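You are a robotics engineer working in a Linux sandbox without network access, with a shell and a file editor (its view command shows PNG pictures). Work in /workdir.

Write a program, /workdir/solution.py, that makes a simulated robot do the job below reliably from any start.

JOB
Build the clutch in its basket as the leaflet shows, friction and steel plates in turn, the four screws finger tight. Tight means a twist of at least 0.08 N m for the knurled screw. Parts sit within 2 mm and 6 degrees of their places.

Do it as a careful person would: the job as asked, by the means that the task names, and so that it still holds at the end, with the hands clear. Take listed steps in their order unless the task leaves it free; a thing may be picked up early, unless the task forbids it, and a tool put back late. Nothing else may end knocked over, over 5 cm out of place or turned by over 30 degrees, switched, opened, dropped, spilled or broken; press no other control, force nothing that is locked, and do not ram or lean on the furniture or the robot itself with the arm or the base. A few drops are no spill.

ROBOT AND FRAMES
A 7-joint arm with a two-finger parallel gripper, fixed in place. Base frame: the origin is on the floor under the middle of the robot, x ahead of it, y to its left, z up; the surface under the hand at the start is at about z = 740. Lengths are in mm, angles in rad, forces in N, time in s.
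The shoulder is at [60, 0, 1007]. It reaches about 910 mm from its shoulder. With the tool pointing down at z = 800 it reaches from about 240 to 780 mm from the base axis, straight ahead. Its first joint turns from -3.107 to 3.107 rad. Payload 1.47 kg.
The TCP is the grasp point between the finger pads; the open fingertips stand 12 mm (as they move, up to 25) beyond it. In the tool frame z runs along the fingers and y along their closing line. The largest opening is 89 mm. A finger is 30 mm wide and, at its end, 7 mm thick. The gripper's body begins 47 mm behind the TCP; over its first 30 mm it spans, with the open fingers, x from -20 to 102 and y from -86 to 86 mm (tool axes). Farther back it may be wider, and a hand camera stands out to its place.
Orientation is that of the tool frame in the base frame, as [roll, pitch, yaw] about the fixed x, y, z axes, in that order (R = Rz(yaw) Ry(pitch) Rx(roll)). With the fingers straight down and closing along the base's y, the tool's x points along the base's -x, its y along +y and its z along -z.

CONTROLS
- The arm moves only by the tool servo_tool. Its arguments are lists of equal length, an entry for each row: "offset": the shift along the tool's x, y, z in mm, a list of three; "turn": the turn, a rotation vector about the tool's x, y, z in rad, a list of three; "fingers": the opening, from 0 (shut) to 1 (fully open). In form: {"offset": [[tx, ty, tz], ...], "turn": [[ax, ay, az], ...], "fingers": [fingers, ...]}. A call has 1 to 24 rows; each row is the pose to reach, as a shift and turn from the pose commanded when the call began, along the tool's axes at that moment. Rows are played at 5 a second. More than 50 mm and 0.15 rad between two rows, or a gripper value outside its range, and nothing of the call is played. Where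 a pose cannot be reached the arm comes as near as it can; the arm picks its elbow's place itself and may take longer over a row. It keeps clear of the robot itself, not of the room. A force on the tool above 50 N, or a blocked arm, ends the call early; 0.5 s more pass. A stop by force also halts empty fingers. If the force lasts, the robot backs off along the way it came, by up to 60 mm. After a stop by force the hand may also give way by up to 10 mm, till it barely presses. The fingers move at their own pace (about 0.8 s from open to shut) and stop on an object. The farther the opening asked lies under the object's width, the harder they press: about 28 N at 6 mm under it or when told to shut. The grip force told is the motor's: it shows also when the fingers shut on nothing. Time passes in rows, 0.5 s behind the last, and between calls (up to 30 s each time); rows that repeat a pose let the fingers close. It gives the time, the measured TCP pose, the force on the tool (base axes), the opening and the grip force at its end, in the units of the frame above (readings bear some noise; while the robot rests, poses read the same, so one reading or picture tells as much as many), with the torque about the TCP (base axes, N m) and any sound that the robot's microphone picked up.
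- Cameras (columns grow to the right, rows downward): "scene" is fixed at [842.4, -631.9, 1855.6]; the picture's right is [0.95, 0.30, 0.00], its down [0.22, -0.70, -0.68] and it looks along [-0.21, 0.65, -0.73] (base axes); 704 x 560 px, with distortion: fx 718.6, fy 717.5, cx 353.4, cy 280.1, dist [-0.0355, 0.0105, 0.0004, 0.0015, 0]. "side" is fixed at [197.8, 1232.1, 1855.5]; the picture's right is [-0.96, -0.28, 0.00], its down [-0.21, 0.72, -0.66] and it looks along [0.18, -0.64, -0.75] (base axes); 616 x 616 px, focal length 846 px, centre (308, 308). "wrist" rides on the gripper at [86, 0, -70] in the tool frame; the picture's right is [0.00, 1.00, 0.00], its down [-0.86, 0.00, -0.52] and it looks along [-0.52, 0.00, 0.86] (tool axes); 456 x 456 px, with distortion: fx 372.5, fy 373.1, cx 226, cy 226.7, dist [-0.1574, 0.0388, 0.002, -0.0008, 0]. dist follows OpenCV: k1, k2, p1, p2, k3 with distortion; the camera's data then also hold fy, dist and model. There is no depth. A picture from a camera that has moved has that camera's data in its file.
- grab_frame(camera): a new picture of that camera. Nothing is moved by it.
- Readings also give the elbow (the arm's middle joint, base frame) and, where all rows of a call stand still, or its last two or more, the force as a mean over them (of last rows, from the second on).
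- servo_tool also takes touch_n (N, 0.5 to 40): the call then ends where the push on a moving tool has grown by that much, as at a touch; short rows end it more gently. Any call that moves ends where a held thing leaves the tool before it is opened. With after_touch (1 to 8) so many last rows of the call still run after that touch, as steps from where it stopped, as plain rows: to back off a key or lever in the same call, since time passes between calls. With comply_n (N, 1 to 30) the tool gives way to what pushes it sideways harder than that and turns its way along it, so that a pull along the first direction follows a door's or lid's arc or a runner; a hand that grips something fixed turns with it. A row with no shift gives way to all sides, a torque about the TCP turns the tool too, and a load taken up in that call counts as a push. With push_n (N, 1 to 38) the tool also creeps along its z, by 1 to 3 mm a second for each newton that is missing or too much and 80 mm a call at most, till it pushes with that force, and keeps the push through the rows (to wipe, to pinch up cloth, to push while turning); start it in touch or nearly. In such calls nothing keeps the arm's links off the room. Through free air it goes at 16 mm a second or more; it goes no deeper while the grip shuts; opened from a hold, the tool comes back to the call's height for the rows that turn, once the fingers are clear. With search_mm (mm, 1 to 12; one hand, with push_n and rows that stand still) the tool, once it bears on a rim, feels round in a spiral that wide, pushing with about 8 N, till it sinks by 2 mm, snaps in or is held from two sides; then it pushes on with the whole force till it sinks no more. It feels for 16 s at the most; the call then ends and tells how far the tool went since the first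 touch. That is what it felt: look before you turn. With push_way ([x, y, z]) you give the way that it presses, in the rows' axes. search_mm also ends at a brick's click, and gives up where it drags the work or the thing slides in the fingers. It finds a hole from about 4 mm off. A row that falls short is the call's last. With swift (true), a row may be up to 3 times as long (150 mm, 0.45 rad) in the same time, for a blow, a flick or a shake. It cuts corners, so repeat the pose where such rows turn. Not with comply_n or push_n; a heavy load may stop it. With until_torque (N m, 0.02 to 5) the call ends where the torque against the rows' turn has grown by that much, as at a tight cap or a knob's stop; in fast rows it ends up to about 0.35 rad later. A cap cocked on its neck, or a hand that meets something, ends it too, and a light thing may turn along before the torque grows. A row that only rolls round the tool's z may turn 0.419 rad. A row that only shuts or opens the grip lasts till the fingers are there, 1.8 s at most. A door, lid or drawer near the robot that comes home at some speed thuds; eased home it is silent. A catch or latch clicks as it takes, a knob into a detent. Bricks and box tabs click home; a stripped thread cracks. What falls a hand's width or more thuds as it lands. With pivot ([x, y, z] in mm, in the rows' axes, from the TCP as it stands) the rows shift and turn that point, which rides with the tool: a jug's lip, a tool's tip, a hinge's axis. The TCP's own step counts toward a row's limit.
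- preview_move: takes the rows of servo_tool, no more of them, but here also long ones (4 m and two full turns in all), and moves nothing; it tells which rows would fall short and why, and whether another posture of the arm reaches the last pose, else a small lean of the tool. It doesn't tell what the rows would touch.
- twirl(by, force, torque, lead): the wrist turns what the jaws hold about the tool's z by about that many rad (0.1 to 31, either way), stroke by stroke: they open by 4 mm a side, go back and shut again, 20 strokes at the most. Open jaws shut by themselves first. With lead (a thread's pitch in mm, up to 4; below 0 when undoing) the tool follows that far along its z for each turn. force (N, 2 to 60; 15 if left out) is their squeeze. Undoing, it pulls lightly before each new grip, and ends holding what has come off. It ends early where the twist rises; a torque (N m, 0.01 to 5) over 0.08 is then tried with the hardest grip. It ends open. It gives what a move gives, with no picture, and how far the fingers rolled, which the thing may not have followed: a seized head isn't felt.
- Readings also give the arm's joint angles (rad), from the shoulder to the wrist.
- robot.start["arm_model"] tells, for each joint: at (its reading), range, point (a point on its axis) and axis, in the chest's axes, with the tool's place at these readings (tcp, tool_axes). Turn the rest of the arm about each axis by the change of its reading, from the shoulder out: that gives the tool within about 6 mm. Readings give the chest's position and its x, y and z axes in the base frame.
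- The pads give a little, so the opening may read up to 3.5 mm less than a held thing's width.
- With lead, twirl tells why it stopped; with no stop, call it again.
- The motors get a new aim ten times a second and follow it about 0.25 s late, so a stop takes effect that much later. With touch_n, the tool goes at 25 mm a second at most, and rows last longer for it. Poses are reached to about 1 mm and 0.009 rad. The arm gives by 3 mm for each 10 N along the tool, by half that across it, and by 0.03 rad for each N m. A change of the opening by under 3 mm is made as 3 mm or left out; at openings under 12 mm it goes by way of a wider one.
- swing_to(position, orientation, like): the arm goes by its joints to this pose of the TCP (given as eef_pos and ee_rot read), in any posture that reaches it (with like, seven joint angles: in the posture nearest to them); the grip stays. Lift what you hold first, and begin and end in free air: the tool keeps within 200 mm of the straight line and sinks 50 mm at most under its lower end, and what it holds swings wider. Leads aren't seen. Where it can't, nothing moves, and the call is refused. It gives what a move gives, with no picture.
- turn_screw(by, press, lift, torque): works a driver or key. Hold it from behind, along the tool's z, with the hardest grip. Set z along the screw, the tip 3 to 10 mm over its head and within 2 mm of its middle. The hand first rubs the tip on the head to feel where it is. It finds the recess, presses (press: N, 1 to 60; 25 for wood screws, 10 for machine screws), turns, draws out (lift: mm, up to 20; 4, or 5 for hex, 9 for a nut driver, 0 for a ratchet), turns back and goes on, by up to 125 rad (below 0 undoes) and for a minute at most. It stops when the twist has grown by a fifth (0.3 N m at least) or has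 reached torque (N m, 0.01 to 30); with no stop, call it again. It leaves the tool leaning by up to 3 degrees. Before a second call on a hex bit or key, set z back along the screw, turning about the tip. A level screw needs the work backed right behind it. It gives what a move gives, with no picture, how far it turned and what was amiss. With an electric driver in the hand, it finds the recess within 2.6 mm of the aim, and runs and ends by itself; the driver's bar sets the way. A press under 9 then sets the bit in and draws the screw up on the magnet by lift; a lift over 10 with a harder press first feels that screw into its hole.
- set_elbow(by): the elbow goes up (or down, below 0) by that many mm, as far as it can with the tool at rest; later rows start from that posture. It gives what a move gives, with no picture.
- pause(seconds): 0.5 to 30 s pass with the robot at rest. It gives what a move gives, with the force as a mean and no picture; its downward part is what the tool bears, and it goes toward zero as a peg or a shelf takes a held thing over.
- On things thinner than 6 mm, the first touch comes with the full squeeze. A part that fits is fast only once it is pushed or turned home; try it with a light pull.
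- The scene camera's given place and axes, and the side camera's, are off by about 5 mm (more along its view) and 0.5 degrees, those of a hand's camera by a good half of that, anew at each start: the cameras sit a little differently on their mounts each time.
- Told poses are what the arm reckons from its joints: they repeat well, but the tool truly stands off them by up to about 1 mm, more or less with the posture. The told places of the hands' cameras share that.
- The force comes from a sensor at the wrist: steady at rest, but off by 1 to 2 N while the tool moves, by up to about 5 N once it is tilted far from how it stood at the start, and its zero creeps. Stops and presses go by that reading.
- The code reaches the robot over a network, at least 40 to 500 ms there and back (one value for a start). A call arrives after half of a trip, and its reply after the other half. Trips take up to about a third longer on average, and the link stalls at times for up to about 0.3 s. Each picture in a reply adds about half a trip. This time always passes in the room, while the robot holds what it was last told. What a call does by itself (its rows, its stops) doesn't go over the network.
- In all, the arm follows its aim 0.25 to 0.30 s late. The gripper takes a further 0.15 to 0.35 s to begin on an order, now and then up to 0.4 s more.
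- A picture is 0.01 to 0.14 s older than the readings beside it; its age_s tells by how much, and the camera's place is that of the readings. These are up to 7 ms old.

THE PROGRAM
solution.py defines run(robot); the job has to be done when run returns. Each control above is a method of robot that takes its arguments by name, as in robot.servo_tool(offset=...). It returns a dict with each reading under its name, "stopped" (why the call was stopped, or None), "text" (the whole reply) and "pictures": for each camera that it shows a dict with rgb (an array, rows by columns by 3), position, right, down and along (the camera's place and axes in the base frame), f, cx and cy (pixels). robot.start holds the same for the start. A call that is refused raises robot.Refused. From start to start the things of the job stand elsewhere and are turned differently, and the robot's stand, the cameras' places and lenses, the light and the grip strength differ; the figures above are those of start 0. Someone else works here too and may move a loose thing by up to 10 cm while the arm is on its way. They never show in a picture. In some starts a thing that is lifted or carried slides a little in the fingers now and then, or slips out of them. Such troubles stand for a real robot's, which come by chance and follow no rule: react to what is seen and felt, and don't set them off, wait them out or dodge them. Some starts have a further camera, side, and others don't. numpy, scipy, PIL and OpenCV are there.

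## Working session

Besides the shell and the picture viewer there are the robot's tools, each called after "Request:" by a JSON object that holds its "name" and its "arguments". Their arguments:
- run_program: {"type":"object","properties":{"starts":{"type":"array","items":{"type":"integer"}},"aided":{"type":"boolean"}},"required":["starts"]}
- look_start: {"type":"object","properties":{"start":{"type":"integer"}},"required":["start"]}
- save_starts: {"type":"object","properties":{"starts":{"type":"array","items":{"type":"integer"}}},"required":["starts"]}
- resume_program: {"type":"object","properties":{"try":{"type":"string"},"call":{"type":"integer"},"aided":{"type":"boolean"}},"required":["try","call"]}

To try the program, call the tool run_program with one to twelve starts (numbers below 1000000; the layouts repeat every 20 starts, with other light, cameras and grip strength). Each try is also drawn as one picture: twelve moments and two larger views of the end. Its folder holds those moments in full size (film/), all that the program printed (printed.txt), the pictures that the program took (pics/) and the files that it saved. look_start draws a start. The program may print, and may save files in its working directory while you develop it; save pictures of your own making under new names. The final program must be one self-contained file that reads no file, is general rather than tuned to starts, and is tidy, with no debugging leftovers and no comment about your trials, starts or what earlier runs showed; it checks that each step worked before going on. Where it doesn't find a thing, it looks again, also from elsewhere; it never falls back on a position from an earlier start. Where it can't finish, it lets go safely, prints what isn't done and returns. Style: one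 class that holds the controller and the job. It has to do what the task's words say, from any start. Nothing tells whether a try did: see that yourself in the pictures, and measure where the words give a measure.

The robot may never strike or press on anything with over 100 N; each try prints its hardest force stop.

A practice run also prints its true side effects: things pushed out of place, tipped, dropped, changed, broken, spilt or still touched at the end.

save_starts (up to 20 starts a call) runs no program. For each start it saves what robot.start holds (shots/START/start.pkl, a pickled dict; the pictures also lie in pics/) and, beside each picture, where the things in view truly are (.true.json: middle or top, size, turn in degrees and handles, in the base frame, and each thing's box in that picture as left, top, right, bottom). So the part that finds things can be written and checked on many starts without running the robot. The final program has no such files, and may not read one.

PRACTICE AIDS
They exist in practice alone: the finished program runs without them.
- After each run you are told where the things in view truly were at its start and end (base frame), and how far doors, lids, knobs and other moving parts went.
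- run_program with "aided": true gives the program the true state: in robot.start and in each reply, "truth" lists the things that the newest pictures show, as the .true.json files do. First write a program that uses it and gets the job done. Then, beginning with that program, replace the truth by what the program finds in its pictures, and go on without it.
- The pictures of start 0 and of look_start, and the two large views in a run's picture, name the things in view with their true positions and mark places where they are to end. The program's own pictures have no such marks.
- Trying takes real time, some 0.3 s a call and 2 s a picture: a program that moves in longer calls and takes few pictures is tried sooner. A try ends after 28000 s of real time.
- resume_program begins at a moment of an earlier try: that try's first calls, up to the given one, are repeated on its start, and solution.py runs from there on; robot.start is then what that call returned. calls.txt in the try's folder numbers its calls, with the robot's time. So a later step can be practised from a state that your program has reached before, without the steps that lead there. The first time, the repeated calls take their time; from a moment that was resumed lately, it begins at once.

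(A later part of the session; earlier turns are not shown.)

```bash
cd /workdir; cat src/d_edges.py src/e_parts.py src/f_bench.py
```

```text
# ---------------------------------------------------------------- outlines
# An outline is an array of edge points with their directions: x, y, z, dx, dy, dz.

def arc(radius, z, count=48, middle=0.0, span=2 * np.pi):
    a = middle + ((np.arange(count) + 0.5) / count - 0.5) * span
    return np.column_stack([radius * np.cos(a), radius * np.sin(a), z + 0 * a, -np.sin(a), np.cos(a), 0 * a])


def segment(start, end, count):
    start, end = np.array(start, float), np.array(end, float)
    share = (np.arange(count)[:, None] + 0.5) / count
    return np.hstack([start + share * (end - start), np.tile(unit(end - start), (count, 1))])


def rectangle(half_x, half_y, z, spacing):
    corners = [(half_x, half_y, z), (-half_x, half_y, z), (-half_x, -half_y, z), (half_x, -half_y, z)]
    return np.vstack([segment(a, b, int(np.ceil(np.linalg.norm(np.subtract(a, b)) / spacing)))
                      for a, b in zip(corners, corners[1:] + corners[:1])])


def moved(outline, shift=(0, 0, 0), yaw=0.0):
    return carried(outline, shift, about_z(yaw))


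def carried(outline, place, axes):
    """An outline at a pose, or at each of several."""
    turn = np.swapaxes(axes, -1, -2)
    return np.concatenate([outline[:, :3] @ turn + np.asarray(place)[..., None, :], outline[:, 3:] @ turn], -1)


def around(outline, count, first=0.0):
    return np.vstack([moved(outline, yaw=first + 2 * np.pi * k / count) for k in range(count)])


def toothed(root, tip, width, z, count):
    """A rim of radius root with teeth that reach to radius tip, the first along x."""
    pitch = 2 * np.pi / count
    flanks = [segment((np.sqrt(root ** 2 - y * y), y, z), (np.sqrt(tip ** 2 - y * y), y, z), 2)
              for y in (width / 2, -width / 2)]
    between = arc(root, z, 4, pitch / 2, pitch - (width + 2) / root)
    return around(np.vstack([arc(tip, z, 3, 0, (width - 1) / tip), between] + flanks), count)


def edge_field(tone):
    """Doubled edge directions, of length near 1 on clear edges and near 0 on plain faces."""
    gx, gy = cv2.Sobel(tone, -1, 1, 0, scale=0.125), cv2.Sobel(tone, -1, 0, 1, scale=0.125)
    field = np.dstack([(gx * gx - gy * gy).sum(2), (2 * gx * gy).sum(2)])
    return field / (np.linalg.norm(field, axis=2, keepdims=True) + 0.06)


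def in_picture(view, outline):
    """Pixels and image normals of an outline."""
    pixels = project(view, outline[..., :3])
    along = unit(project(view, outline[..., :3] + 0.1 * outline[..., 3:]) - pixels)
    return pixels, along[..., ::-1] * [1, -1]


def doubled(normal):
    return np.stack([normal[..., 0] ** 2 - normal[..., 1] ** 2, 2 * normal[..., 0] * normal[..., 1]], -1)


def agreement(view, outline, shift=0.0):
    """For each point, how well the picture has an edge of the right direction there (-1 to 1)."""
    pixels, normal = in_picture(view, outline)
    return (sample(view.field, pixels + shift) * doubled(normal)).sum(-1)


def match(views, outline):
    """Mean agreement of the outline's visible points."""
    seen = sum(sample(v.seen, project(v, outline[..., :3])).sum(-1) for v in views)
    return sum(agreement(v, outline).sum(-1) for v in views) / np.maximum(seen, 0.6 * outline.shape[-2])


def best_shift(view, outline, pixels):
    span = np.arange(-pixels, pixels + 1)
    shifts = np.stack(np.meshgrid(span, span), -1).reshape(-1, 1, 2)
    return shifts[agreement(view, outline, shifts).sum(1).argmax(), 0]


def edge_hits(view, outline, within, shift=0.0):
    """The strongest edge across each outline point: its pixel, normal and weight."""
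    pixels, normal = in_picture(view, outline)
    pixels, steps = pixels + shift, np.arange(-within - 1, within + 1.01, 0.5)
    line = pixels[:, None] + steps[:, None] * normal[:, None]
    profile = sum(sample(view.tone, line + side * normal[:, None, ::-1] * [1, -1]) for side in (-1, 0, 1)) / 3
    slope, steps = np.linalg.norm(profile[:, 2:] - profile[:, :-2], axis=2), steps[1:-1]
    peaks = (slope[:, 1:-1] > slope[:, :-2]) & (slope[:, 1:-1] >= slope[:, 2:])
    merit = peaks * slope[:, 1:-1] * np.exp(-0.5 * (steps[1:-1] / within) ** 2)
    best, rows = merit.argmax(1) + 1, np.arange(len(pixels))
    before, top, after = (slope[rows, best + k] for k in (-1, 0, 1))
    offset = steps[best] + 0.25 * (before - after) / np.minimum(before - 2 * top + after, -1e-6)
    good = (merit.max(1) > 0.25) & (sample(view.seen, pixels) >= 0.99)
    return pixels + (good * offset)[:, None] * normal, normal, np.sqrt(good * np.minimum(top, 1.5))


def edge_misses(views, outline, hits):
    return np.concatenate([((project(v, outline[:, :3]) - pixels) * normal).sum(1) * weight
                           for v, (pixels, normal, weight) in zip(views, hits)])


def fit_outline(views, outline, place, axes, lean=400.0, height=0.3, spin=0.5, stages=(2.5, 1.5, 1.5)):
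    """Refines an outline's pose; lean, height and spin tie it to the one given."""
    change, tie = np.zeros(6), np.array([0.02, 0.02, height, lean, lean, spin])
    posed = lambda c: carried(outline, place + c[:3], turned(c[3:]) @ axes)
    for within in stages:
        hits = [edge_hits(view, posed(change), within) for view in views]
        change = least_squares(lambda c: np.r_[soft(edge_misses(views, posed(c), hits)), c * tie], change,
                               x_scale=[1, 1, 1, 0.02, 0.02, 0.02], max_nfev=8).x
    return Thing(place=place + change[:3], axes=turned(change[3:]) @ axes, match=match(views, posed(change)))


def soft(misses):
    """Misses as they count in a fit that heeds stray ones little."""
    return misses / (1 + (misses / 0.5) ** 2) ** 0.25


def best_yaw(views, outline, place, period, step=rad(1.5)):
    yaws = np.arange(0, period, step)
    return yaws[match(views, np.array([moved(outline, place, yaw) for yaw in yaws])).argmax()]


def ring_map(views, chart, z, radii):
    """At each cell, how well circles of these radii about it, at height z, show in the pictures."""
    field, count = 0.0, 0.0
    for view in views:
        seen = shrink(flatten(view, view.seen, chart, z), 1)
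        field = field + edge_field(flatten(view, view.tone, chart, z)) * seen[..., None]
        count = count + seen
    field = field / np.maximum(count, 0.7)[..., None]
    span = np.arange(-int(max(radii) / chart.step) - 2, int(max(radii) / chart.step) + 3)
    distance, angle = np.hypot(span, span[:, None]), np.arctan2(span[:, None], span)
    weight = sum(ramp(abs(distance - r / chart.step), 1, 0) for r in radii)
    kernels = (weight * np.cos(2 * angle) / weight.sum(), weight * np.sin(2 * angle) / weight.sum())
    return sum(cv2.filter2D(field[..., k].copy(), -1, kernels[k], borderType=cv2.BORDER_CONSTANT)
               for k in (0, 1))


def band_mean(image, chart, inner, outer):
    """Mean of a map over the ring between two radii about each cell."""
    span = np.arange(-int(outer / chart.step), int(outer / chart.step) + 1) * chart.step
    distance = np.hypot(span, span[:, None])
    kernel = ((distance >= inner) & (distance <= outer)).astype(np.float32)
    return cv2.filter2D(image, -1, kernel / kernel.sum(), borderType=cv2.BORDER_CONSTANT)


def peaks_of(score, chart, least, apart, most):
    """Places and values of the highest peaks of a map."""
    score, found = score.copy(), []
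    while len(found) < most and score.max() > least:
        row, column = np.unravel_index(score.argmax(), score.shape)
        found.append((chart.corner + chart.step * np.array([column, row]), float(score[row, column])))
        cv2.circle(score, (int(column), int(row)), int(apart / chart.step), -1.0, -1)
    return found


# ---------------------------------------------------------------- the parts' shapes, z from their foot

RIVETS = np.vstack([around(moved(arc(3.75, 45, 16), (42, 0, 0)), 6, rad(30)), arc(4.1, 64.9, 16)])
WALL = around(np.vstack([arc(r, 76.5, 6, rad(22.5), rad(30)) for r in (58.4, 62.2)]
                        + [segment((58, y, 76.5), (62, y, 76.5), 2) for y in (6.9, -6.9)]), 8)
BASE = np.vstack([rectangle(75, 75, 10, 8), around(moved(arc(6.2, 15, 8), (63, 63, 0)), 4)])
POST_TOPS = around(moved(np.vstack([arc(4.8, 42, 12), arc(3.1, 42, 8)]), (27, 0, 0)), 4, rad(45))
CUPS = around(moved(arc(8.9, 20, 16), (27, 0, 0)), 4, rad(45))


def flat_kind(outline, fold, radius, height, rim, colour, band, foot, count):
    """A flat part: rim is a level and the radii of circles there, band the radii that bear its colour."""
    return Thing(outline=np.vstack(outline), fold=fold, radius=radius, height=height, rim=rim,
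                 colour=colour, band=band, foot=foot, count=count)


FLAT = {
    "washer": flat_kind([arc(18.9, 3, 32), arc(11.1, 3, 24)], 0, 19, 3, (3, (11.1, 18.9)), "brass", (13, 17), 17, 1),
    "hub": flat_kind([arc(56.1, 4), arc(38.9, 24.5), toothed(45.6, 43.1, 9.3, 24.5, 12), POST_TOPS],
                     4, 56.5, 42, (24.5, (38.9, 44.5)), "plain", (8, 50), 0, 1),
    "friction plate": flat_kind([arc(46.1, 3, 64), toothed(57.3, 62.5, 12.4, 3, 8)],
                                8, 62.5, 3, (3, (46.1, 57.3)), "wood", (49, 55), 16, 4),
    "steel plate": flat_kind([arc(56.5, 2, 64), toothed(46.3, 43.6, 8.6, 2, 12)],
                             12, 56.5, 2, (2, (45.5, 56.5)), "plain", (49, 54), 16, 3),
    "bearing": flat_kind([arc(11.9, 5, 28), arc(5.65, 5, 16)], 0, 12, 5, (5, (5.65, 11.9)), "plain", (7, 10.5), 27, 1),
    "pressure plate": flat_kind([arc(56.3, 20), CUPS, arc(11.7, 30, 16), arc(6.4, 30, 12)],
                                4, 56.5, 30, (20, (56.3,)), "red", (38, 53), 6, 1),
}


def paint(view, grey):
    """Adds maps (0 to 1) of the materials to a view; grey is the table's colour."""
    logs = np.log(blur(view.rgb, 0.9) + 6) - np.log(grey + 6).astype(np.float32)
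    red, blue, light = logs[..., 0] - logs[..., 1], logs[..., 2] - logs[..., 1], logs.mean(2)
    view.light = light
    view.plain = ramp(np.hypot(red, blue), 0.2, 0.1)
    view.metal = view.plain * ramp(light, 0.1, 0.3)
    steel = ramp(red + blue, 0.025, 0.08) * ramp(blue, -0.03, 0.01) * ramp(light, 0.1, -0.1)
    dark = ramp(cv2.morphologyEx(light, cv2.MORPH_CLOSE, np.ones((51, 51))) - light, 0.25, 0.5)
    steel = np.maximum(steel, dark * ramp(red, -0.03, 0.0) * ramp(blue, -0.12, -0.04) * ramp(light, -0.2, -0.4))
    view.steel = shrink(grow(blur(steel, 0.7), 4), 4)
    view.red = ramp(red, 0.55, 0.8) * ramp(blue, -0.4, -0.25)
    view.wood = ramp(red, 0.08, 0.16) * ramp(blue, -0.12, -0.22)
    view.brass = ramp(red + blue, -0.25, -0.4) * ramp(red, 0.0, 0.1)


def table_grey(view):
    """The commonest colour among the dull ones."""
    rgb = view.rgb[view.seen > 0]
    dull = rgb[(np.ptp(rgb, axis=1) < 0.27 * rgb.max(1)) & (rgb.max(1) > 40)]
    counts, edges = np.histogram(dull.mean(1), np.arange(30, 230, 10))
    level = edges[np.convolve(counts, [1, 2, 1], "same").argmax()] + 5
    return np.median(dull[abs(dull.mean(1) - level) < 15], axis=0)


def spot_basket(view, table):
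    """Rough place of the basket: the best round wall of its size with a dark base about it."""
    chart = make_chart(view.eye + view.axes[:, 2] * (view.eye[2] - table), 450, 1.5)
    bright = band_mean(mosaic([view], "metal", chart, table + 60), chart, 15, 38)
    walls = ring_map([view], chart, table + 76.5, (58.4, 62.2)) * ramp(bright, 0.2, 0.5)
    return [np.r_[place, table] for place, _ in peaks_of(walls, chart, 0.25, 50, 3)]


def calibrate(views, place):
    """Fits the basket's pose and the camera's mount together; returns both and the match."""
    rim = moved(np.vstack([arc(58.4, 76.5), arc(62.2, 76.5), arc(4.1, 64.9, 16)]), place)
    shifts = [best_shift(view, rim, 20) for view in views]
    whole = np.vstack([RIVETS, WALL, BASE])
    yaws = np.arange(0, np.pi, rad(1.5))
    turns = np.array([moved(whole, place, yaw) for yaw in yaws])
    yaw = yaws[sum(agreement(view, turns, shift).sum(1) for view, shift in zip(views, shifts)).argmax()]
    first = np.r_[place, yaw, np.zeros(6)]
    state, tie = first.copy(), np.r_[0, 0, 0.05, 0, [0.2] * 3, [0.1] * 3]
    for pixels, within in ((20, 3), (3, 2), (0, 2), (0, 1.5)):
        placed = moved(whole, state[:3], state[3])
        hits = [edge_hits(view, placed, within, best_shift(view, placed, pixels)) for view in views]

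        def misses(s):
            for view in views:
                set_mount(view, s[4:])
            return np.r_[edge_misses(views, moved(whole, s[:3], s[3]), hits), (s - first) * tie]

        state = least_squares(misses, state, loss="soft_l1", f_scale=0.4, x_scale="jac", max_nfev=20).x
        misses(state)
    return state[:4], state[4:], match(views, moved(RIVETS, state[:3], state[3]))


# ---------------------------------------------------------------- the bench

def local_grid(chart, half, yaw):
    """Coordinates along and across yaw of the cells of a square kernel."""
    span = np.arange(-int(half / chart.step), int(half / chart.step) + 1) * chart.step
    return span * np.cos(yaw) + span[:, None] * np.sin(yaw), span[:, None] * np.cos(yaw) - span * np.sin(yaw)


def best_turned(image, chart, kernel, half, yaws, least, apart, most, allowed=1.0):
    """Places and yaws at which a kernel, a function of local x and y, answers best."""
    scores = []
    for yaw in yaws:
        weights = kernel(*local_grid(chart, half, yaw)).astype(np.float32)
        scores.append(cv2.filter2D(image, -1, 2 * weights / abs(weights).sum(), borderType=cv2.BORDER_CONSTANT))
    turn = np.argmax(scores, axis=0)
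    return [(place, yaws[turn[cell_of(chart, place)]])
            for place, _ in peaks_of(np.max(scores, axis=0) * allowed, chart, least, apart, most)]


def find_blocks(views, basket, facing):
    """The two boards and the two racks, each with its place, yaw, half sizes and height."""
    chart = make_chart(basket, 600, 2.0)
    wood, blocks = mosaic(views, "wood", chart, basket[2] + 10), []
    for half, heights in (((147.5, 131.7), (6,)), ((150, 24), (8, 20))):

        def border(x, y):
            outside = np.maximum(abs(x) - half[0], abs(y) - half[1])
            return -np.clip(outside / 2, -1, 1) * (abs(outside) < 6)

        for place, yaw in best_turned(wood, chart, border, 215, facing + rad(np.arange(-8, 8.1)), 0.5, 150, 2):
            fits = [fit_outline(views, rectangle(*half, height, 12), np.r_[place, basket[2]], about_z(yaw),
                                lean=1e4, height=50, stages=(3, 2)) for height in heights]
            best = int(np.argmax([fit.match for fit in fits]))
            blocks.append(Thing(place=fits[best].place, axes=fits[best].axes, half=half, height=heights[best]))
    return blocks


def find_leaflet(views, basket, facing):
    """Middle and yaw of the leaflet's foot, a long edge behind the basket with bright paper beyond it."""
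    chart = make_chart(basket + 250 * heading(facing), 450, 2.0)
    plain = mosaic(views, "plain", chart, basket[2])
    light, near = mosaic(views, "light", chart, basket[2]), (plain > 0.7).astype(np.float32)
    contrast = near * np.clip(light - blur(light * near, 5) / (blur(near, 5) + 1e-3), -0.25, 0.25)
    behind = (chart_points(chart) - basket[:2]) @ heading(facing)[:2] > 110
    found = best_turned(contrast, chart, lambda x, y: np.sign(x) * (abs(x) < 6) * (abs(y) < 212), 215,
                        facing + rad(np.arange(-45, 45.1, 1)), 0.12, 50, 1, behind)
    return Thing(place=found[0][0], yaw=found[0][1]) if found else None


# ---------------------------------------------------------------- flat parts

def fit_flat(views, name, place, axes=None, **ties):
    """Measures a flat part near a pose; its match tells how well it shows."""
    kind = FLAT[name]
    if axes is None:
        rims = np.vstack([arc(radius, kind.rim[0]) for radius in kind.rim[1]])
        place = fit_outline(views, rims, place, np.eye(3), height=1.0, stages=(3, 2)).place
        axes = about_z(best_yaw(views, kind.outline, place, 2 * np.pi / kind.fold) if kind.fold else 0.0)
    return Thing(name=name, **vars(fit_outline(views, kind.outline, place, axes, **ties)))


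def find_flat(views, name, chart, feet, most, allowed=1.0):
    """Parts of one kind within a chart, their foot at one of several heights; the best first."""
    kind, found = FLAT[name], []
    for foot in feet:
        level, radii = kind.rim
        colour = band_mean(mosaic(views, kind.colour, chart, foot + level), chart, *kind.band)
        score = ring_map(views, chart, foot + level, radii) * ramp(colour, 0.3, 0.7) * allowed
        for place, _ in peaks_of(score, chart, 0.3, kind.radius, most + 1):
            found.append(fit_flat(views, name, np.r_[place, foot]))
    return apart([part for part in found if part.match > 0.45], kind.radius)[:most]


def apart(parts, distance):
    """The best matches, without those that lie on a better one."""
    kept = []
    for part in sorted(parts, key=lambda part: -part.match):
        if all(np.linalg.norm(part.place[:2] - other.place[:2]) > distance for other in kept):
            kept.append(part)
    return kept
```

```bash
cd /workdir; cat src/h_plan.py; cat dev/hook.py dev/mk.py dev/lab.py dev/t4.py
```

```text
# ---------------------------------------------------------------- obstacles
# A solid is a set of points; it stands for the column under them, up to the highest.

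MARGINS = (0, 1, 2, 4, 7)
HEADROOM = np.array([0.7, 1.1, 1.5, 2.0])
COMFORT = np.array([0.0, 0.6, 0.9, 1.0])


def drum(radius, z, x=0.0, y=0.0):
    return arc(radius, z, 12 + int(radius))[:, :3] + [x, y, 0]


def slab(half_x, half_y, z, x=0.0, y=0.0):
    return np.array([(x + i * half_x, y + j * half_y, z) for i in (-1, 1) for j in (-1, 1)], float)


def posed(solids, thing):
    return [points @ thing.axes.T + thing.place for points in solids]


def basket_solids(basket):
    wall = [arc(r, 76.5, 3, a, rad(7.5))[:, :3] for a in rad(np.arange(0, 360, 5)) for r in (58.4, 62.2)]
    return posed([slab(75, 75, 10), drum(68.5, 40), drum(59, 45), drum(10.1, 65)]
                 + [drum(6.5, 15, x, y) for x in (-63, 63) for y in (-63, 63)]
                 + [np.vstack(pair) for pair in zip(wall[::2], wall[1::2])], basket)


def block_solids(block):
    if block.height == 6:
        extras = [slab(60, 3.8, 16, x, y + side) for x in (-78, 78) for y in (-73, 73) for side in (-27.5, 27.5)]
    elif block.height == 8:
        extras = [drum(5.2, 20, x) for x in (-129, -79, -29, 21)] + [slab(3, 23, 17, x) for x in (83, 107)]
    else:
        extras = [drum(8, 27, 126), drum(5, 33, 126)]
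    return posed([slab(*block.half, block.height)] + extras, block)


def leaflet_solids(leaflet, table):
    steps = [slab(30, 225, 12 + 1.9 * back, back + 15) for back in range(0, 150, 10)]
    return posed(steps, Thing(place=np.r_[leaflet.place, table], axes=about_z(leaflet.yaw)))


def part_solids(part):
    if part.name in ROD:
        return posed([np.vstack([drum(radius, low), drum(radius, high)])
                      for low, high, radius in ROD[part.name].drums], part)
    if part.name not in FLAT:
        return [drum(16, 20) + part.place]
    posts = [(x, y) for x in (-19.1, 19.1) for y in (-19.1, 19.1)]
    shapes = {"hub": [drum(56.1, 4), drum(45.6, 24.5)] + [drum(4.8, 42, *post) for post in posts],
              "pressure plate": [np.vstack([drum(56.3, 20), drum(36, 0)]), drum(11.8, 30)]}
    kind = FLAT[part.name]
    return posed(shapes.get(part.name, [np.vstack([drum(kind.radius, z) for z in (0, kind.height)])]), part)


def make_terrain(centre, table, solids):
    """Heights of all that stands on the table, widened by each of the margins."""
    chart = make_chart(centre, 640, 1.0)
    heights = np.full(chart.size, table, np.float32)
    for points in sorted(solids, key=lambda points: points[:, 2].max()):
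        hull = cv2.convexHull(np.rint(8 * chart_cells(chart, points)).astype(np.int32))
        cv2.fillConvexPoly(heights, hull, float(points[:, 2].max()), shift=3)
    return Thing(chart=chart, heights=np.array([grow(heights, margin) for margin in MARGINS]),
                 wide=cv2.dilate(heights, np.ones((33, 33))))


def finger_profile(gap):
    """The rim of a finger's face, as x and z in the tool frame."""
    tip, a = tip_length(gap), rad(np.arange(0, 91, 22.5))
    half = np.vstack([np.c_[np.arange(1, 12, 2), np.full(6, tip)],
                      np.c_[11.5 + 3.5 * np.sin(a), tip - 3.5 + 3.5 * np.cos(a)],
                      np.c_[np.full(15, 15), tip - np.arange(5.5, 42, 2.5)]])
    return np.vstack([half[::-1] * [-1, 1], half])


def hand_points(*gaps):
    """Points on the hand for all openings between these: close ones on the fingers, sparse ones behind."""
    boxes = np.array([hand_boxes(gap) for gap in gaps])
    boxes = np.stack([boxes[..., ::2].min(0), boxes[..., 1::2].max(0)], -1)[::2]
    spaced = lambda low, high, step: np.linspace(low, high, int((high - low) / step) + 2)
    profile, groups = finger_profile(max(gaps, key=tip_length)), []
    for i, (x, y, z) in enumerate(np.vstack([boxes, [[(-50, 50), (0, 50), (-300, -150)]]])):
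        step = 3 if i < 2 else 9 if i < len(boxes) else 16
        if i:
            profile = np.array([(a, b) for a in spaced(*x, step) for b in spaced(*z, step) if a in x or b == z[1]])
        groups.append([(a, side * b, c) for a, c in profile for b in spaced(*y, step) for side in (1, -1)])
    return Thing(close=np.vstack(groups[:2]), sparse=np.vstack(groups[2:]))


def sinking(heights, chart, points, places, axes):
    """For each pose, how far the lowest of the points lies under the heights."""
    world = points @ np.swapaxes(axes, 1, 2) + places[:, None]
    rows, columns = cell_of(chart, world)
    return (heights[..., rows, columns] - world[..., 2]).max(-1)


def lift_needed(terrain, hand, places, axes):
    """For each margin and pose, how far the hand has to be raised to be clear."""
    close = sinking(terrain.heights[:-1], terrain.chart, hand.close, places, axes) + HEADROOM[:, None]
    return np.maximum(close, sinking(terrain.heights[-1], terrain.chart, hand.sparse, places, axes) + 5)


def hidden_share(terrain, point, eye):
    """How much of the sight of a small thing is blocked, from 0 to 1."""
    starts = point + np.vstack([drum(7, 0)[::4], [0, 0, 7]])
    lines = starts[:, None] + np.arange(2, 160, 2)[:, None] * unit(eye - point)
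    return ramp((terrain.heights[0][cell_of(terrain.chart, lines)] > lines[..., 2]).sum(1), 0, 8).mean()


# ---------------------------------------------------------------- grips
# A grip is the tool's pose in the part's axes, with the openings: width, before, to hold, to let go.

def flat_grips(name):
    width, free, hold, release, tips, level, offsets = {
        "washer": (37.8, 47, 30, 45, (-2.5, 0.8), 2, [0]),
        "hub": (63.6, 73, 50, 71, (28,), 36, [45]),
        "friction plate": (None, -7, 5, -3, (-2.8,), 1.5, range(0, 45, 9)),
        "steel plate": (73.2, -7, 5, -3, (-3.2,), 1, [0]),
        "bearing": (23.8, 33, 16, 29, (-1.5, 0.8), 3, [0]),
        "pressure plate": (23.6, 34, 12, 29, (21.5,), 26, range(0, 90, 15))}[name]
    inside, grips = free < 0, []
    for tilt in (0, 12, 24, 36, 42, 48):
        for rank, tip in enumerate(tips):
            for offset in offsets:
                axes, gap = tool_axes(0, rad(tilt)), width or 75
                rim = np.insert(finger_profile(gap), 1, 0, axis=1) @ axes.T
                chord = rim[rim[:, 2] < rim[:, 2].min() + level - tip + 0.5, 0]
                gap = width or 2 * np.sqrt(46.1 ** 2 - (np.ptp(chord) / 2) ** 2) - 14
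                rim = np.insert(finger_profile(gap + 2 * inside), 1, 0, axis=1) @ axes.T
                place = np.array([-(chord.min() + chord.max()) / 2, 0, tip - rim[:, 2].min()])
                grips.append(Thing(place=about_z(rad(offset)) @ place, axes=about_z(rad(offset)) @ axes,
                                   width=gap, free=free + inside * gap, hold=hold + inside * gap,
                                   release=release + inside * gap, inside=inside,
                                   merit=-tilt / (30 if inside else 60) - rank))
    return grips


def pad_depth(points, gap):
    """How far points (x and z in the tool frame) lie within the face of a finger."""
    x, z = abs(points[..., 0]) - 11.5, points[..., 1] - tip_length(gap) + 3.5
    return 3.5 - np.hypot(np.maximum(x, 0), np.maximum(z, 0)) - np.minimum(np.maximum(x, z), 0)


def rod_grips(name):
    drums, grips = ROD[name].drums, []
    x, z = (g.ravel() for g in np.meshgrid(np.arange(-12, 12.1, 3), np.arange(-12, 16, 1.5)))
    for low, high, radius in drums[{"spring": [0], "screw": [0, 1], "pin": [2]}[name]]:
        width = 2 * radius
        middles = np.c_[x, tip_length(width) + z]
        for tilt in rad(np.arange(-180, 180, 10)):
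            along, across = np.array([np.sin(tilt), -np.cos(tilt)]), np.array([np.cos(tilt), np.sin(tilt)])
            span = np.arange(low + 0.25, high, 0.5) - (low + high) / 2
            depth = pad_depth(middles[:, None] + span[:, None] * along, width)
            contact = 0.5 * ramp(depth, 0, 3.5 if radius > 3 else 2).sum(1)
            room = np.full(len(middles), 3.0)
            for other in drums[drums[:, 2] > radius]:
                face = np.array([(s - (low + high) / 2) * along + r * across for s in np.linspace(*other[:2], 5)
                                 for r in np.linspace(-other[2], other[2], 9)])
                room = np.minimum(room, -pad_depth(middles[:, None] + face, width).max(1))
            enough = min(9, 0.75 * (high - low)) if radius > 3 else 5
            merits = 3 * np.minimum(contact / enough - 1, 0) + 0.4 * (room - 3) - 0.01 * abs(x)
            for i in np.flatnonzero((contact > 0.5 * enough) & (room > 0.8) & (contact < 2.1 * enough)):
                axes = tool_axes(0, tilt)
                grips.append(Thing(place=(low + high) / 2 * UP - axes @ np.insert(middles[i], 1, 0), axes=axes,
                                   width=width, free=max(width + 7, 13), hold=max(width - 8, 0),
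                                   release=max(width + 5, 13), inside=False, merit=merits[i]))
    return grips


def like_poses(part):
    """The axes in which a part would look the same."""
    fold = (FLAT[part.name].fold if part.name in FLAT else 0) or 24
    turns = np.array([about_z(2 * np.pi * k / fold) for k in range(fold)])
    if part.name == "spring":
        turns = np.vstack([turns, turns * [1, -1, -1]])
    return part.axes @ turns


def best_pose(arm, terrain, hand, grip, place, poses, slack, hint):
    """The best way to bring a grip to a part in one of these poses, at most slack above it; or None."""
    axes = poses @ grip.axes
    places = place + poses @ grip.place
    usable = (abs(axes[:, 2, 1]) < 0.2) & (axes[:, 2, 2] < 0.05) & (axes[:, 2, 0] > -0.65)
    if not usable.any():
        return None
    axes, places, poses = axes[usable], places[usable], poses[usable]
    lifts = np.maximum(lift_needed(terrain, hand, places, axes), 0)
    yaws = wrap(np.arctan2(axes[:, 0, 1], -axes[:, 1, 1]) - bearing(place))
    tilts = np.arctan2(axes[:, 2, 0], -axes[:, 2, 2])
    merits = COMFORT[:, None] - 0.03 * lifts - 0.04 * abs(yaws) - 0.15 * np.maximum(-tilts, tilts - 0.6).clip(0)
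    merits[lifts > slack] = -np.inf
    for i in np.argsort(-merits.max(0)):
        if merits[:, i].max() <= hint:
            break
        key = (*np.round(np.r_[yaws[i], tilts[i]], 1), *np.round(place / 10))
        lift = lifts[merits[:, i].argmax(), i]
        if key not in arm.unreached and all(posture(arm, places[i] + up * UP, axes[i]) is not None for up in (0, 25)):
            return Thing(place=places[i], axes=axes[i], pose=poses[i], lift=lift, merit=merits[:, i].max())
        arm.unreached.add(key)
    return None


def plan_move(arm, terrain, part, grips, goals):
    """The best grip that takes a part from where it is to one of the goals; or None."""
    best, hands, poses = Thing(merit=-np.inf, grip=None), {}, like_poses(part)
    arm.unreached = set()
    for grip in sorted(grips, key=lambda grip: -grip.merit):
        spare = best.merit - grip.merit
        if spare > 1.85:
            break
        if grip.width not in hands:
            hands[grip.width] = hand_points(grip.width, grip.free), hand_points(grip.width, grip.release)
        pick = best_pose(arm, terrain, hands[grip.width][0], grip, part.place, poses, 0, spare - 1)
        for goal in goals if pick else []:
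            put = best_pose(arm, terrain, hands[grip.width][1], grip, goal.place, goal.poses, goal.slack,
                            best.merit - grip.merit - pick.merit + goal.cost)
            if put:
                best = Thing(merit=grip.merit + pick.merit + put.merit - goal.cost, grip=grip, pick=pick, put=put,
                             goal=goal)
    return best if best.grip else None

import pickle as _pk, time as _time, base64 as _b64, zlib as _zl, os as _os, traceback as _tb
np.set_printoptions(precision=2,suppress=True,linewidth=250,legacy='1.25' if int(np.__version__[0])>1 else False)
DEV=Thing(calls=0,truth=[],views={},t0=_time.time(),clock=0,lines=[],points={})
class Proxy:
    def __init__(s,r): s.r=r; s.start=r.start; s.Refused=r.Refused
    def __getattr__(s,n):
        def f(**k):
            DEV.calls+=1; o=getattr(s.r,n)(**k)
            if VERBOSE and n!='grab_frame': log('      >',n[:5],len(k.get('offset',[])),np.round(k['offset'][-1],1) if 'offset' in k else '',o['eef_pos'],o['wrist_force'],o['finger_gap'],(o['stopped'] or '')[:50])
            DEV.clock=o.get('clock',DEV.clock)
            if n=='grab_frame': DEV.truth=o.get('truth') or []
            elif o.get('stopped') and not any(w in o['stopped'] for w in('changed by as much','rose to the torque','torque against')): log('!',n,o['stopped'][:160])
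            for l in o.get('text','').split('\n'):
                if l.startswith(('sound','heard')): log('!',l[:100])
            return o
        return f
def log(*a):
    DEV.lines.append(' '.join(['%4d'%DEV.calls]+[str(x) for x in a]))
    open('log.txt','a').write(DEV.lines[-1]+'\n')
def keep_view(b,v):
    import inspect
    DEV.views[DEV.calls]=dict(gap=b.gap,mount=b.mount,grey=b.grey,held=b.held,who=[f.function for f in inspect.stack(0)[2:6]],truth=DEV.truth,told=b.place,built=len(b.built))
TN={'washer':'thrust washer','hub':'clutch hub','pin':'push pin','bearing':'thrust bearing','spring':'clutch spring','screw':'knurled screw'}
def log_part(b,tag,p):
    c=p.place+(p.axes[:,2]*FLAT[p.name].height/2 if p.name in FLAT else 0); T=[t for t in DEV.truth if t['name']==TN.get(p.name,p.name) and np.linalg.norm(np.array(t['centre'])-c)<40]
    t=min(T,key=lambda t:np.linalg.norm(np.array(t['centre'])-c)) if T else None
    if t or not tag.startswith(' '): log(tag,p.name,c.round(1),p.axes[:,2].round(2),round(float(p.match),2),('| true-est %s tilt %s'%((np.array(t['centre'])-c).round(1),t['tilt']) if t else ''))
def log_plan(p):
    if p is None: return log('   NO PLAN')
    f=lambda q:'yaw %d tilt %d lift %.1f m %.2f'%(np.degrees(wrap(yaw_and_tilt(q.axes)[0]-bearing(q.place))),round(np.degrees(yaw_and_tilt(q.axes)[1])),q.lift,q.merit)
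    log('   plan','final' if p.goal.final else 'REST','grip %.2f w%.1f'%(p.grip.merit,p.grip.width),(-p.grip.axes.T@p.grip.place).round(1),'| pick',f(p.pick),'| put',f(p.put))
KEEP='arm opening mount grey table basket facing leaflet held blocks loose built surveys'.split()
def checkpoint(b,name):
    log('==',name,len(b.built),'clock %d real %d'%(DEV.clock,_time.time()-DEV.t0))
    DEV.points[DEV.calls]=_pk.dumps({k:getattr(b,k) for k in KEEP}); dump()
    if STOP_AT and len(b.built)>=STOP_AT: raise RuntimeError('dev stop')
def dump(): _pk.dump(dict(views=DEV.views,points=DEV.points),open('dev.pkl','wb'))
def dev_touch(b):
    if not TOUCH: return
    axes=tool_axes(bearing(b.basket.place),0); p=b.basket.place+(65+tip_length(3))*UP
    b.travel(p+45*UP,axes); b.grip(3); v=b.register(b.look()); q,a=b.told(v,p,axes); b.align(q+5*UP,a); f0=b.reply['wrist_force'][2]
    for k in np.arange(2,-4,-.7):
        b.move(q+k*UP,a); f=b.reply['wrist_force'][2]-f0; log('touch',round(k,1),(b.place-q).round(1),round(f,1),b.gap)
        if f>5: break
    b.move(q+45*UP); b.grip(88.8)
def run(robot):
    b=ClutchBuilder.__new__(ClutchBuilder); r=Proxy(robot)
    if STATE:
        S=_pk.loads(_zl.decompress(_b64.b64decode(STATE))); af=arm_from
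        globals()['arm_from']=lambda s:S['arm']; b.__init__(r); vars(b).update(S); DEV.calls=CALL0; b.map_out(); b.overview=b.look() if b.leaflet is None else None
    else: b.__init__(r)
    try: b.run()
    except Exception: print(_tb.format_exc()[-900:])
    dump(); print('calls',DEV.calls,'clock',DEV.clock,'real',round(_time.time()-DEV.t0),'built',len(b.built),'surveys',b.surveys)
"""mk.py final | mk.py [touch=1] [stop=N] [from=RUN:CALL]"""
import sys,glob,re,pickle,zlib,base64
src=''.join(open(f).read() for f in sorted(glob.glob('/workdir/src/*.py')))
if 'final' in sys.argv:
    out=[]
    for l in src.split('\n'):
        if l.endswith('#D'): continue
        out.append(l[1:-5] if l.endswith('#D1') else l)
    src='\n'.join(out)
else:
    o=dict(a.split('=') for a in sys.argv[1:]); state,call='',0
    if 'from' in o:
        r,call=o['from'].split(':'); call=int(call); P=pickle.load(open(glob.glob('/workdir/runs/'+r+'*/dev.pkl')[0],'rb'))['points']
        state=base64.b64encode(zlib.compress(P[call])).decode()
    src+=open('/workdir/dev/hook.py').read()+'VERBOSE=%s\nTOUCH=%s\nSTOP_AT=%s\nCALL0=%d\nSTATE=%r\n'%(o.get('v',0),o.get('touch',0),o.get('stop',0),call,state)
compile(src,'s','exec'); open('/workdir/solution.py','w').write(src); print(len(src.split('\n')),'lines')
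import glob,pickle,time,sys,os
exec(''.join(open(f).read() for f in sorted(glob.glob('/workdir/src/*.py'))))
np.set_printoptions(precision=2,suppress=True,linewidth=170)
E0=np.array([0.4,1.95,1.21,-0.53,0.06,8.98])
def tile(out,nc,name='o',sc=1):
    out=[np.clip(o if o.ndim==3 else np.dstack([o*255]*3),0,255).astype(np.uint8) for o in out]
    h=max(o.shape[0] for o in out); w=max(o.shape[1] for o in out); out=[np.pad(o,((0,h-o.shape[0]),(0,w-o.shape[1]),(0,0))) for o in out]
    while len(out)%nc: out.append(out[0]*0)
    im=np.vstack([np.hstack(out[i:i+nc]) for i in range(0,len(out),nc)])[...,::-1]
    cv2.imwrite('/workdir/v/%s.png'%name,im if sc==1 else cv2.resize(im,None,fx=sc,fy=sc,interpolation=cv2.INTER_AREA if sc<1 else cv2.INTER_CUBIC))
def pk(f): return pickle.load(open(f,'rb'))
def crop(v,X,mm=60,px=180,im=None,pts=None,cols=None):
    im=v.rgb if im is None else im; u=project(v,X); s=px/(mm*v.pinhole[0,0]/((X-v.eye)@v.axes[:,2]))
    M=np.array([[s,0,px/2-s*u[0]],[0,s,px/2-s*u[1]]]); o=cv2.warpAffine(im.astype(np.float32),M,(px,px),flags=cv2.INTER_CUBIC)
    o=np.clip(o if o.ndim==3 else np.dstack([o*255]*3),0,255).astype(np.uint8).copy()
    if pts is not None:
        for q in project(v,pts)@M[:,:2].T+M[:,2]: cv2.circle(o,(int(q[0]*8),int(q[1]*8)),5,(0,255,0),-1,cv2.LINE_AA,3)
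    return o
def label(o,t): cv2.putText(o,t,(2,11),0,.4,(255,255,255),1,cv2.LINE_AA); return o
def pfit(views,mod,x,ks=(3,2,2,1.5,1.5),quiet=False):
    names=list(x); v=np.array([x[k] for k in names],float); v0=v.copy()
    for k in ks:
        hits=[edge_hits(c,mod(Thing(**dict(zip(names,v)))),k) for c in views]
        res=lambda v:np.r_[edge_misses(views,mod(Thing(**dict(zip(names,v)))),hits),(v-v0)*.03]
        v=least_squares(res,v,loss='cauchy',f_scale=.4,max_nfev=8).x
    x=dict(zip(names,v)); r=res(v)
    if not quiet: print({k:round(float(a),2) for k,a in x.items()},'med',np.median(np.abs(r[r!=0])).round(2))
    return Thing(**x)
def old(f): P=pk('/workdir/runs/'+f+'.pkl'); return make_view(P,P.get('gap',88.8),E0)
def load(s,cache=True):
    f=sorted(glob.glob(f'/workdir/runs/*_start{s}/all.pkl'))[-1]; D=Thing(**pk(f)); mk=lambda k,m:make_view(D.pics[k],D.pics[k]['gap'],m)
    if cache and os.path.exists(f+'.cal'): D.basket,D.mount,D.q,D.grey=pk(f+'.cal')
    else:
        o=mk('over',np.zeros(6)); D.grey=table_grey(o); paint(o,D.grey)
        D.basket,D.mount,D.q=calibrate([mk(k,np.zeros(6)) for k in D.pics if k.startswith('cal')],spot_basket(o,740)[0]); pickle.dump((D.basket,D.mount,D.q,D.grey),open(f+'.cal','wb'))
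    class L(dict):
        def __missing__(s,k): v=mk(k,D.mount); paint(v,D.grey); s[k]=v; return v
    D.v=L(); D.grid=[D.v[k] for k in D.pics if k.startswith('grid')]; D.table=D.basket[2]
    return D

def rodcrop(v,r,mm=56,px=150):
    e,w,_,_=rod_in_view(ROD[r.name],v,r.place[None],r.axis[None]); o=crop(v,r.place,mm,px,im=np.sqrt(v.rgb/255)*270)
    u=project(v,r.place); s=px/(mm*v.pinhole[0,0]/((r.place-v.eye)@v.axes[:,2]))
    for q in (project(v,e[0,w[0]>.05,:3])-u)*s+px/2: cv2.circle(o,(int(q[0]*8),int(q[1]*8)),4,(0,255,0),-1,cv2.LINE_8,3)
    return o
def taxis(t):
    y,k=rad(t['yaw']-90),rad(t['tilt']); return np.sin(k)*heading(y)+np.cos(k)*UP

import json
from PIL import Image
class Run:
    def __init__(s,name):
        s.dir=glob.glob('/workdir/runs/'+name+'*')[0]; D=pk(s.dir+'/dev.pkl'); s.meta=D['views']; s.points=D['points']; s.files=dict(zip(sorted(s.meta,reverse=True),sorted([f[:-5] for f in glob.glob(s.dir+'/pics/*_wrist.json')],key=lambda f:-int(f.split('/')[-1].split('_')[0]))))
    def pic(s,n):
        f=s.files[n]; return dict(json.load(open(f+'.json')),rgb=np.array(Image.open(f+'.png').convert('RGB')))
    def view(s,n,mount=None):
        m=s.meta[n]; v=make_view(s.pic(n),m['gap'],m['mount'] if mount is None else mount); paint(v,m['grey']); v.n=n; return v
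    def state(s,n=None):
        k=max(c for c in s.points if n is None or c<=n); return Thing(**pickle.loads(s.points[k]))
    def by(s,who): return [n for n,m in s.meta.items() if who in m['who']]
exec(open('/workdir/dev/lab.py').read())
t=time.time(); G={n:(flat_grips(n) if n in FLAT else rod_grips(n)) for n in list(FLAT)+list(ROD)}; print({n:len(g) for n,g in G.items()},time.time()-t)
SEAT={'washer':(45,14),'hub':(48,8),'friction plate':(52,26),'steel plate':(55,23),'pin':(72,9),'bearing':(68,22),'pressure plate':(57,12),'spring':(74,26),'screw':(95,2)}
def show(p,part):
    if p is None: return 'NONE'
    f=lambda q:(np.degrees(wrap(yaw_and_tilt(q.axes)[0]-bearing(q.place))).round(),np.degrees(yaw_and_tilt(q.axes)[1]).round(),round(float(q.lift),1),round(q.merit,2))
    return 'merit %.2f grip %.2f %s w%.1f pick %s put %s'%(p.merit,p.grip.merit,p.grip.place.round(1),p.grip.width,f(p.pick),f(p.put))
for s in map(int,sys.argv[1:]):
    B,blocks,L,parts=pk(f'/tmp/w{s}.pkl'); D=load(s); arm=arm_from(D.start); table=B.place[2]
    fixed=basket_solids(B)+sum(map(block_solids,blocks),[])+leaflet_solids(L,table); built=[]
    for n in ['washer','hub']+['friction plate','steel plate']*3+['friction plate','pin','bearing','pressure plate']+['spring']*4:
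        c=[p for p in parts if p.name==n]
        if not c: print(n,'missing'); continue
        p=c[0]; parts=[q for q in parts if q is not p]; t=time.time()
        T=make_terrain(B.place,table,fixed+sum(map(part_solids,parts+built),[])); t1=time.time()-t
        X=B.place+SEAT[n][0]*UP
        if n=='spring': X=X+27*heading(D.basket[3]+np.pi/4+np.pi/2*sum(b.name==n for b in built))
        seat=Thing(name=n,place=X,axes=B.axes); goal=Thing(place=X,poses=like_poses(seat),slack=SEAT[n][1],cost=0)
        plan=plan_move(arm,T,p,G[n],[goal]); print(s,n,round(reach(p.place)),p.axes[2,2].round(2),show(plan,p),'t %.2f %.1f'%(t1,time.time()-t)); built.append(seat)
```

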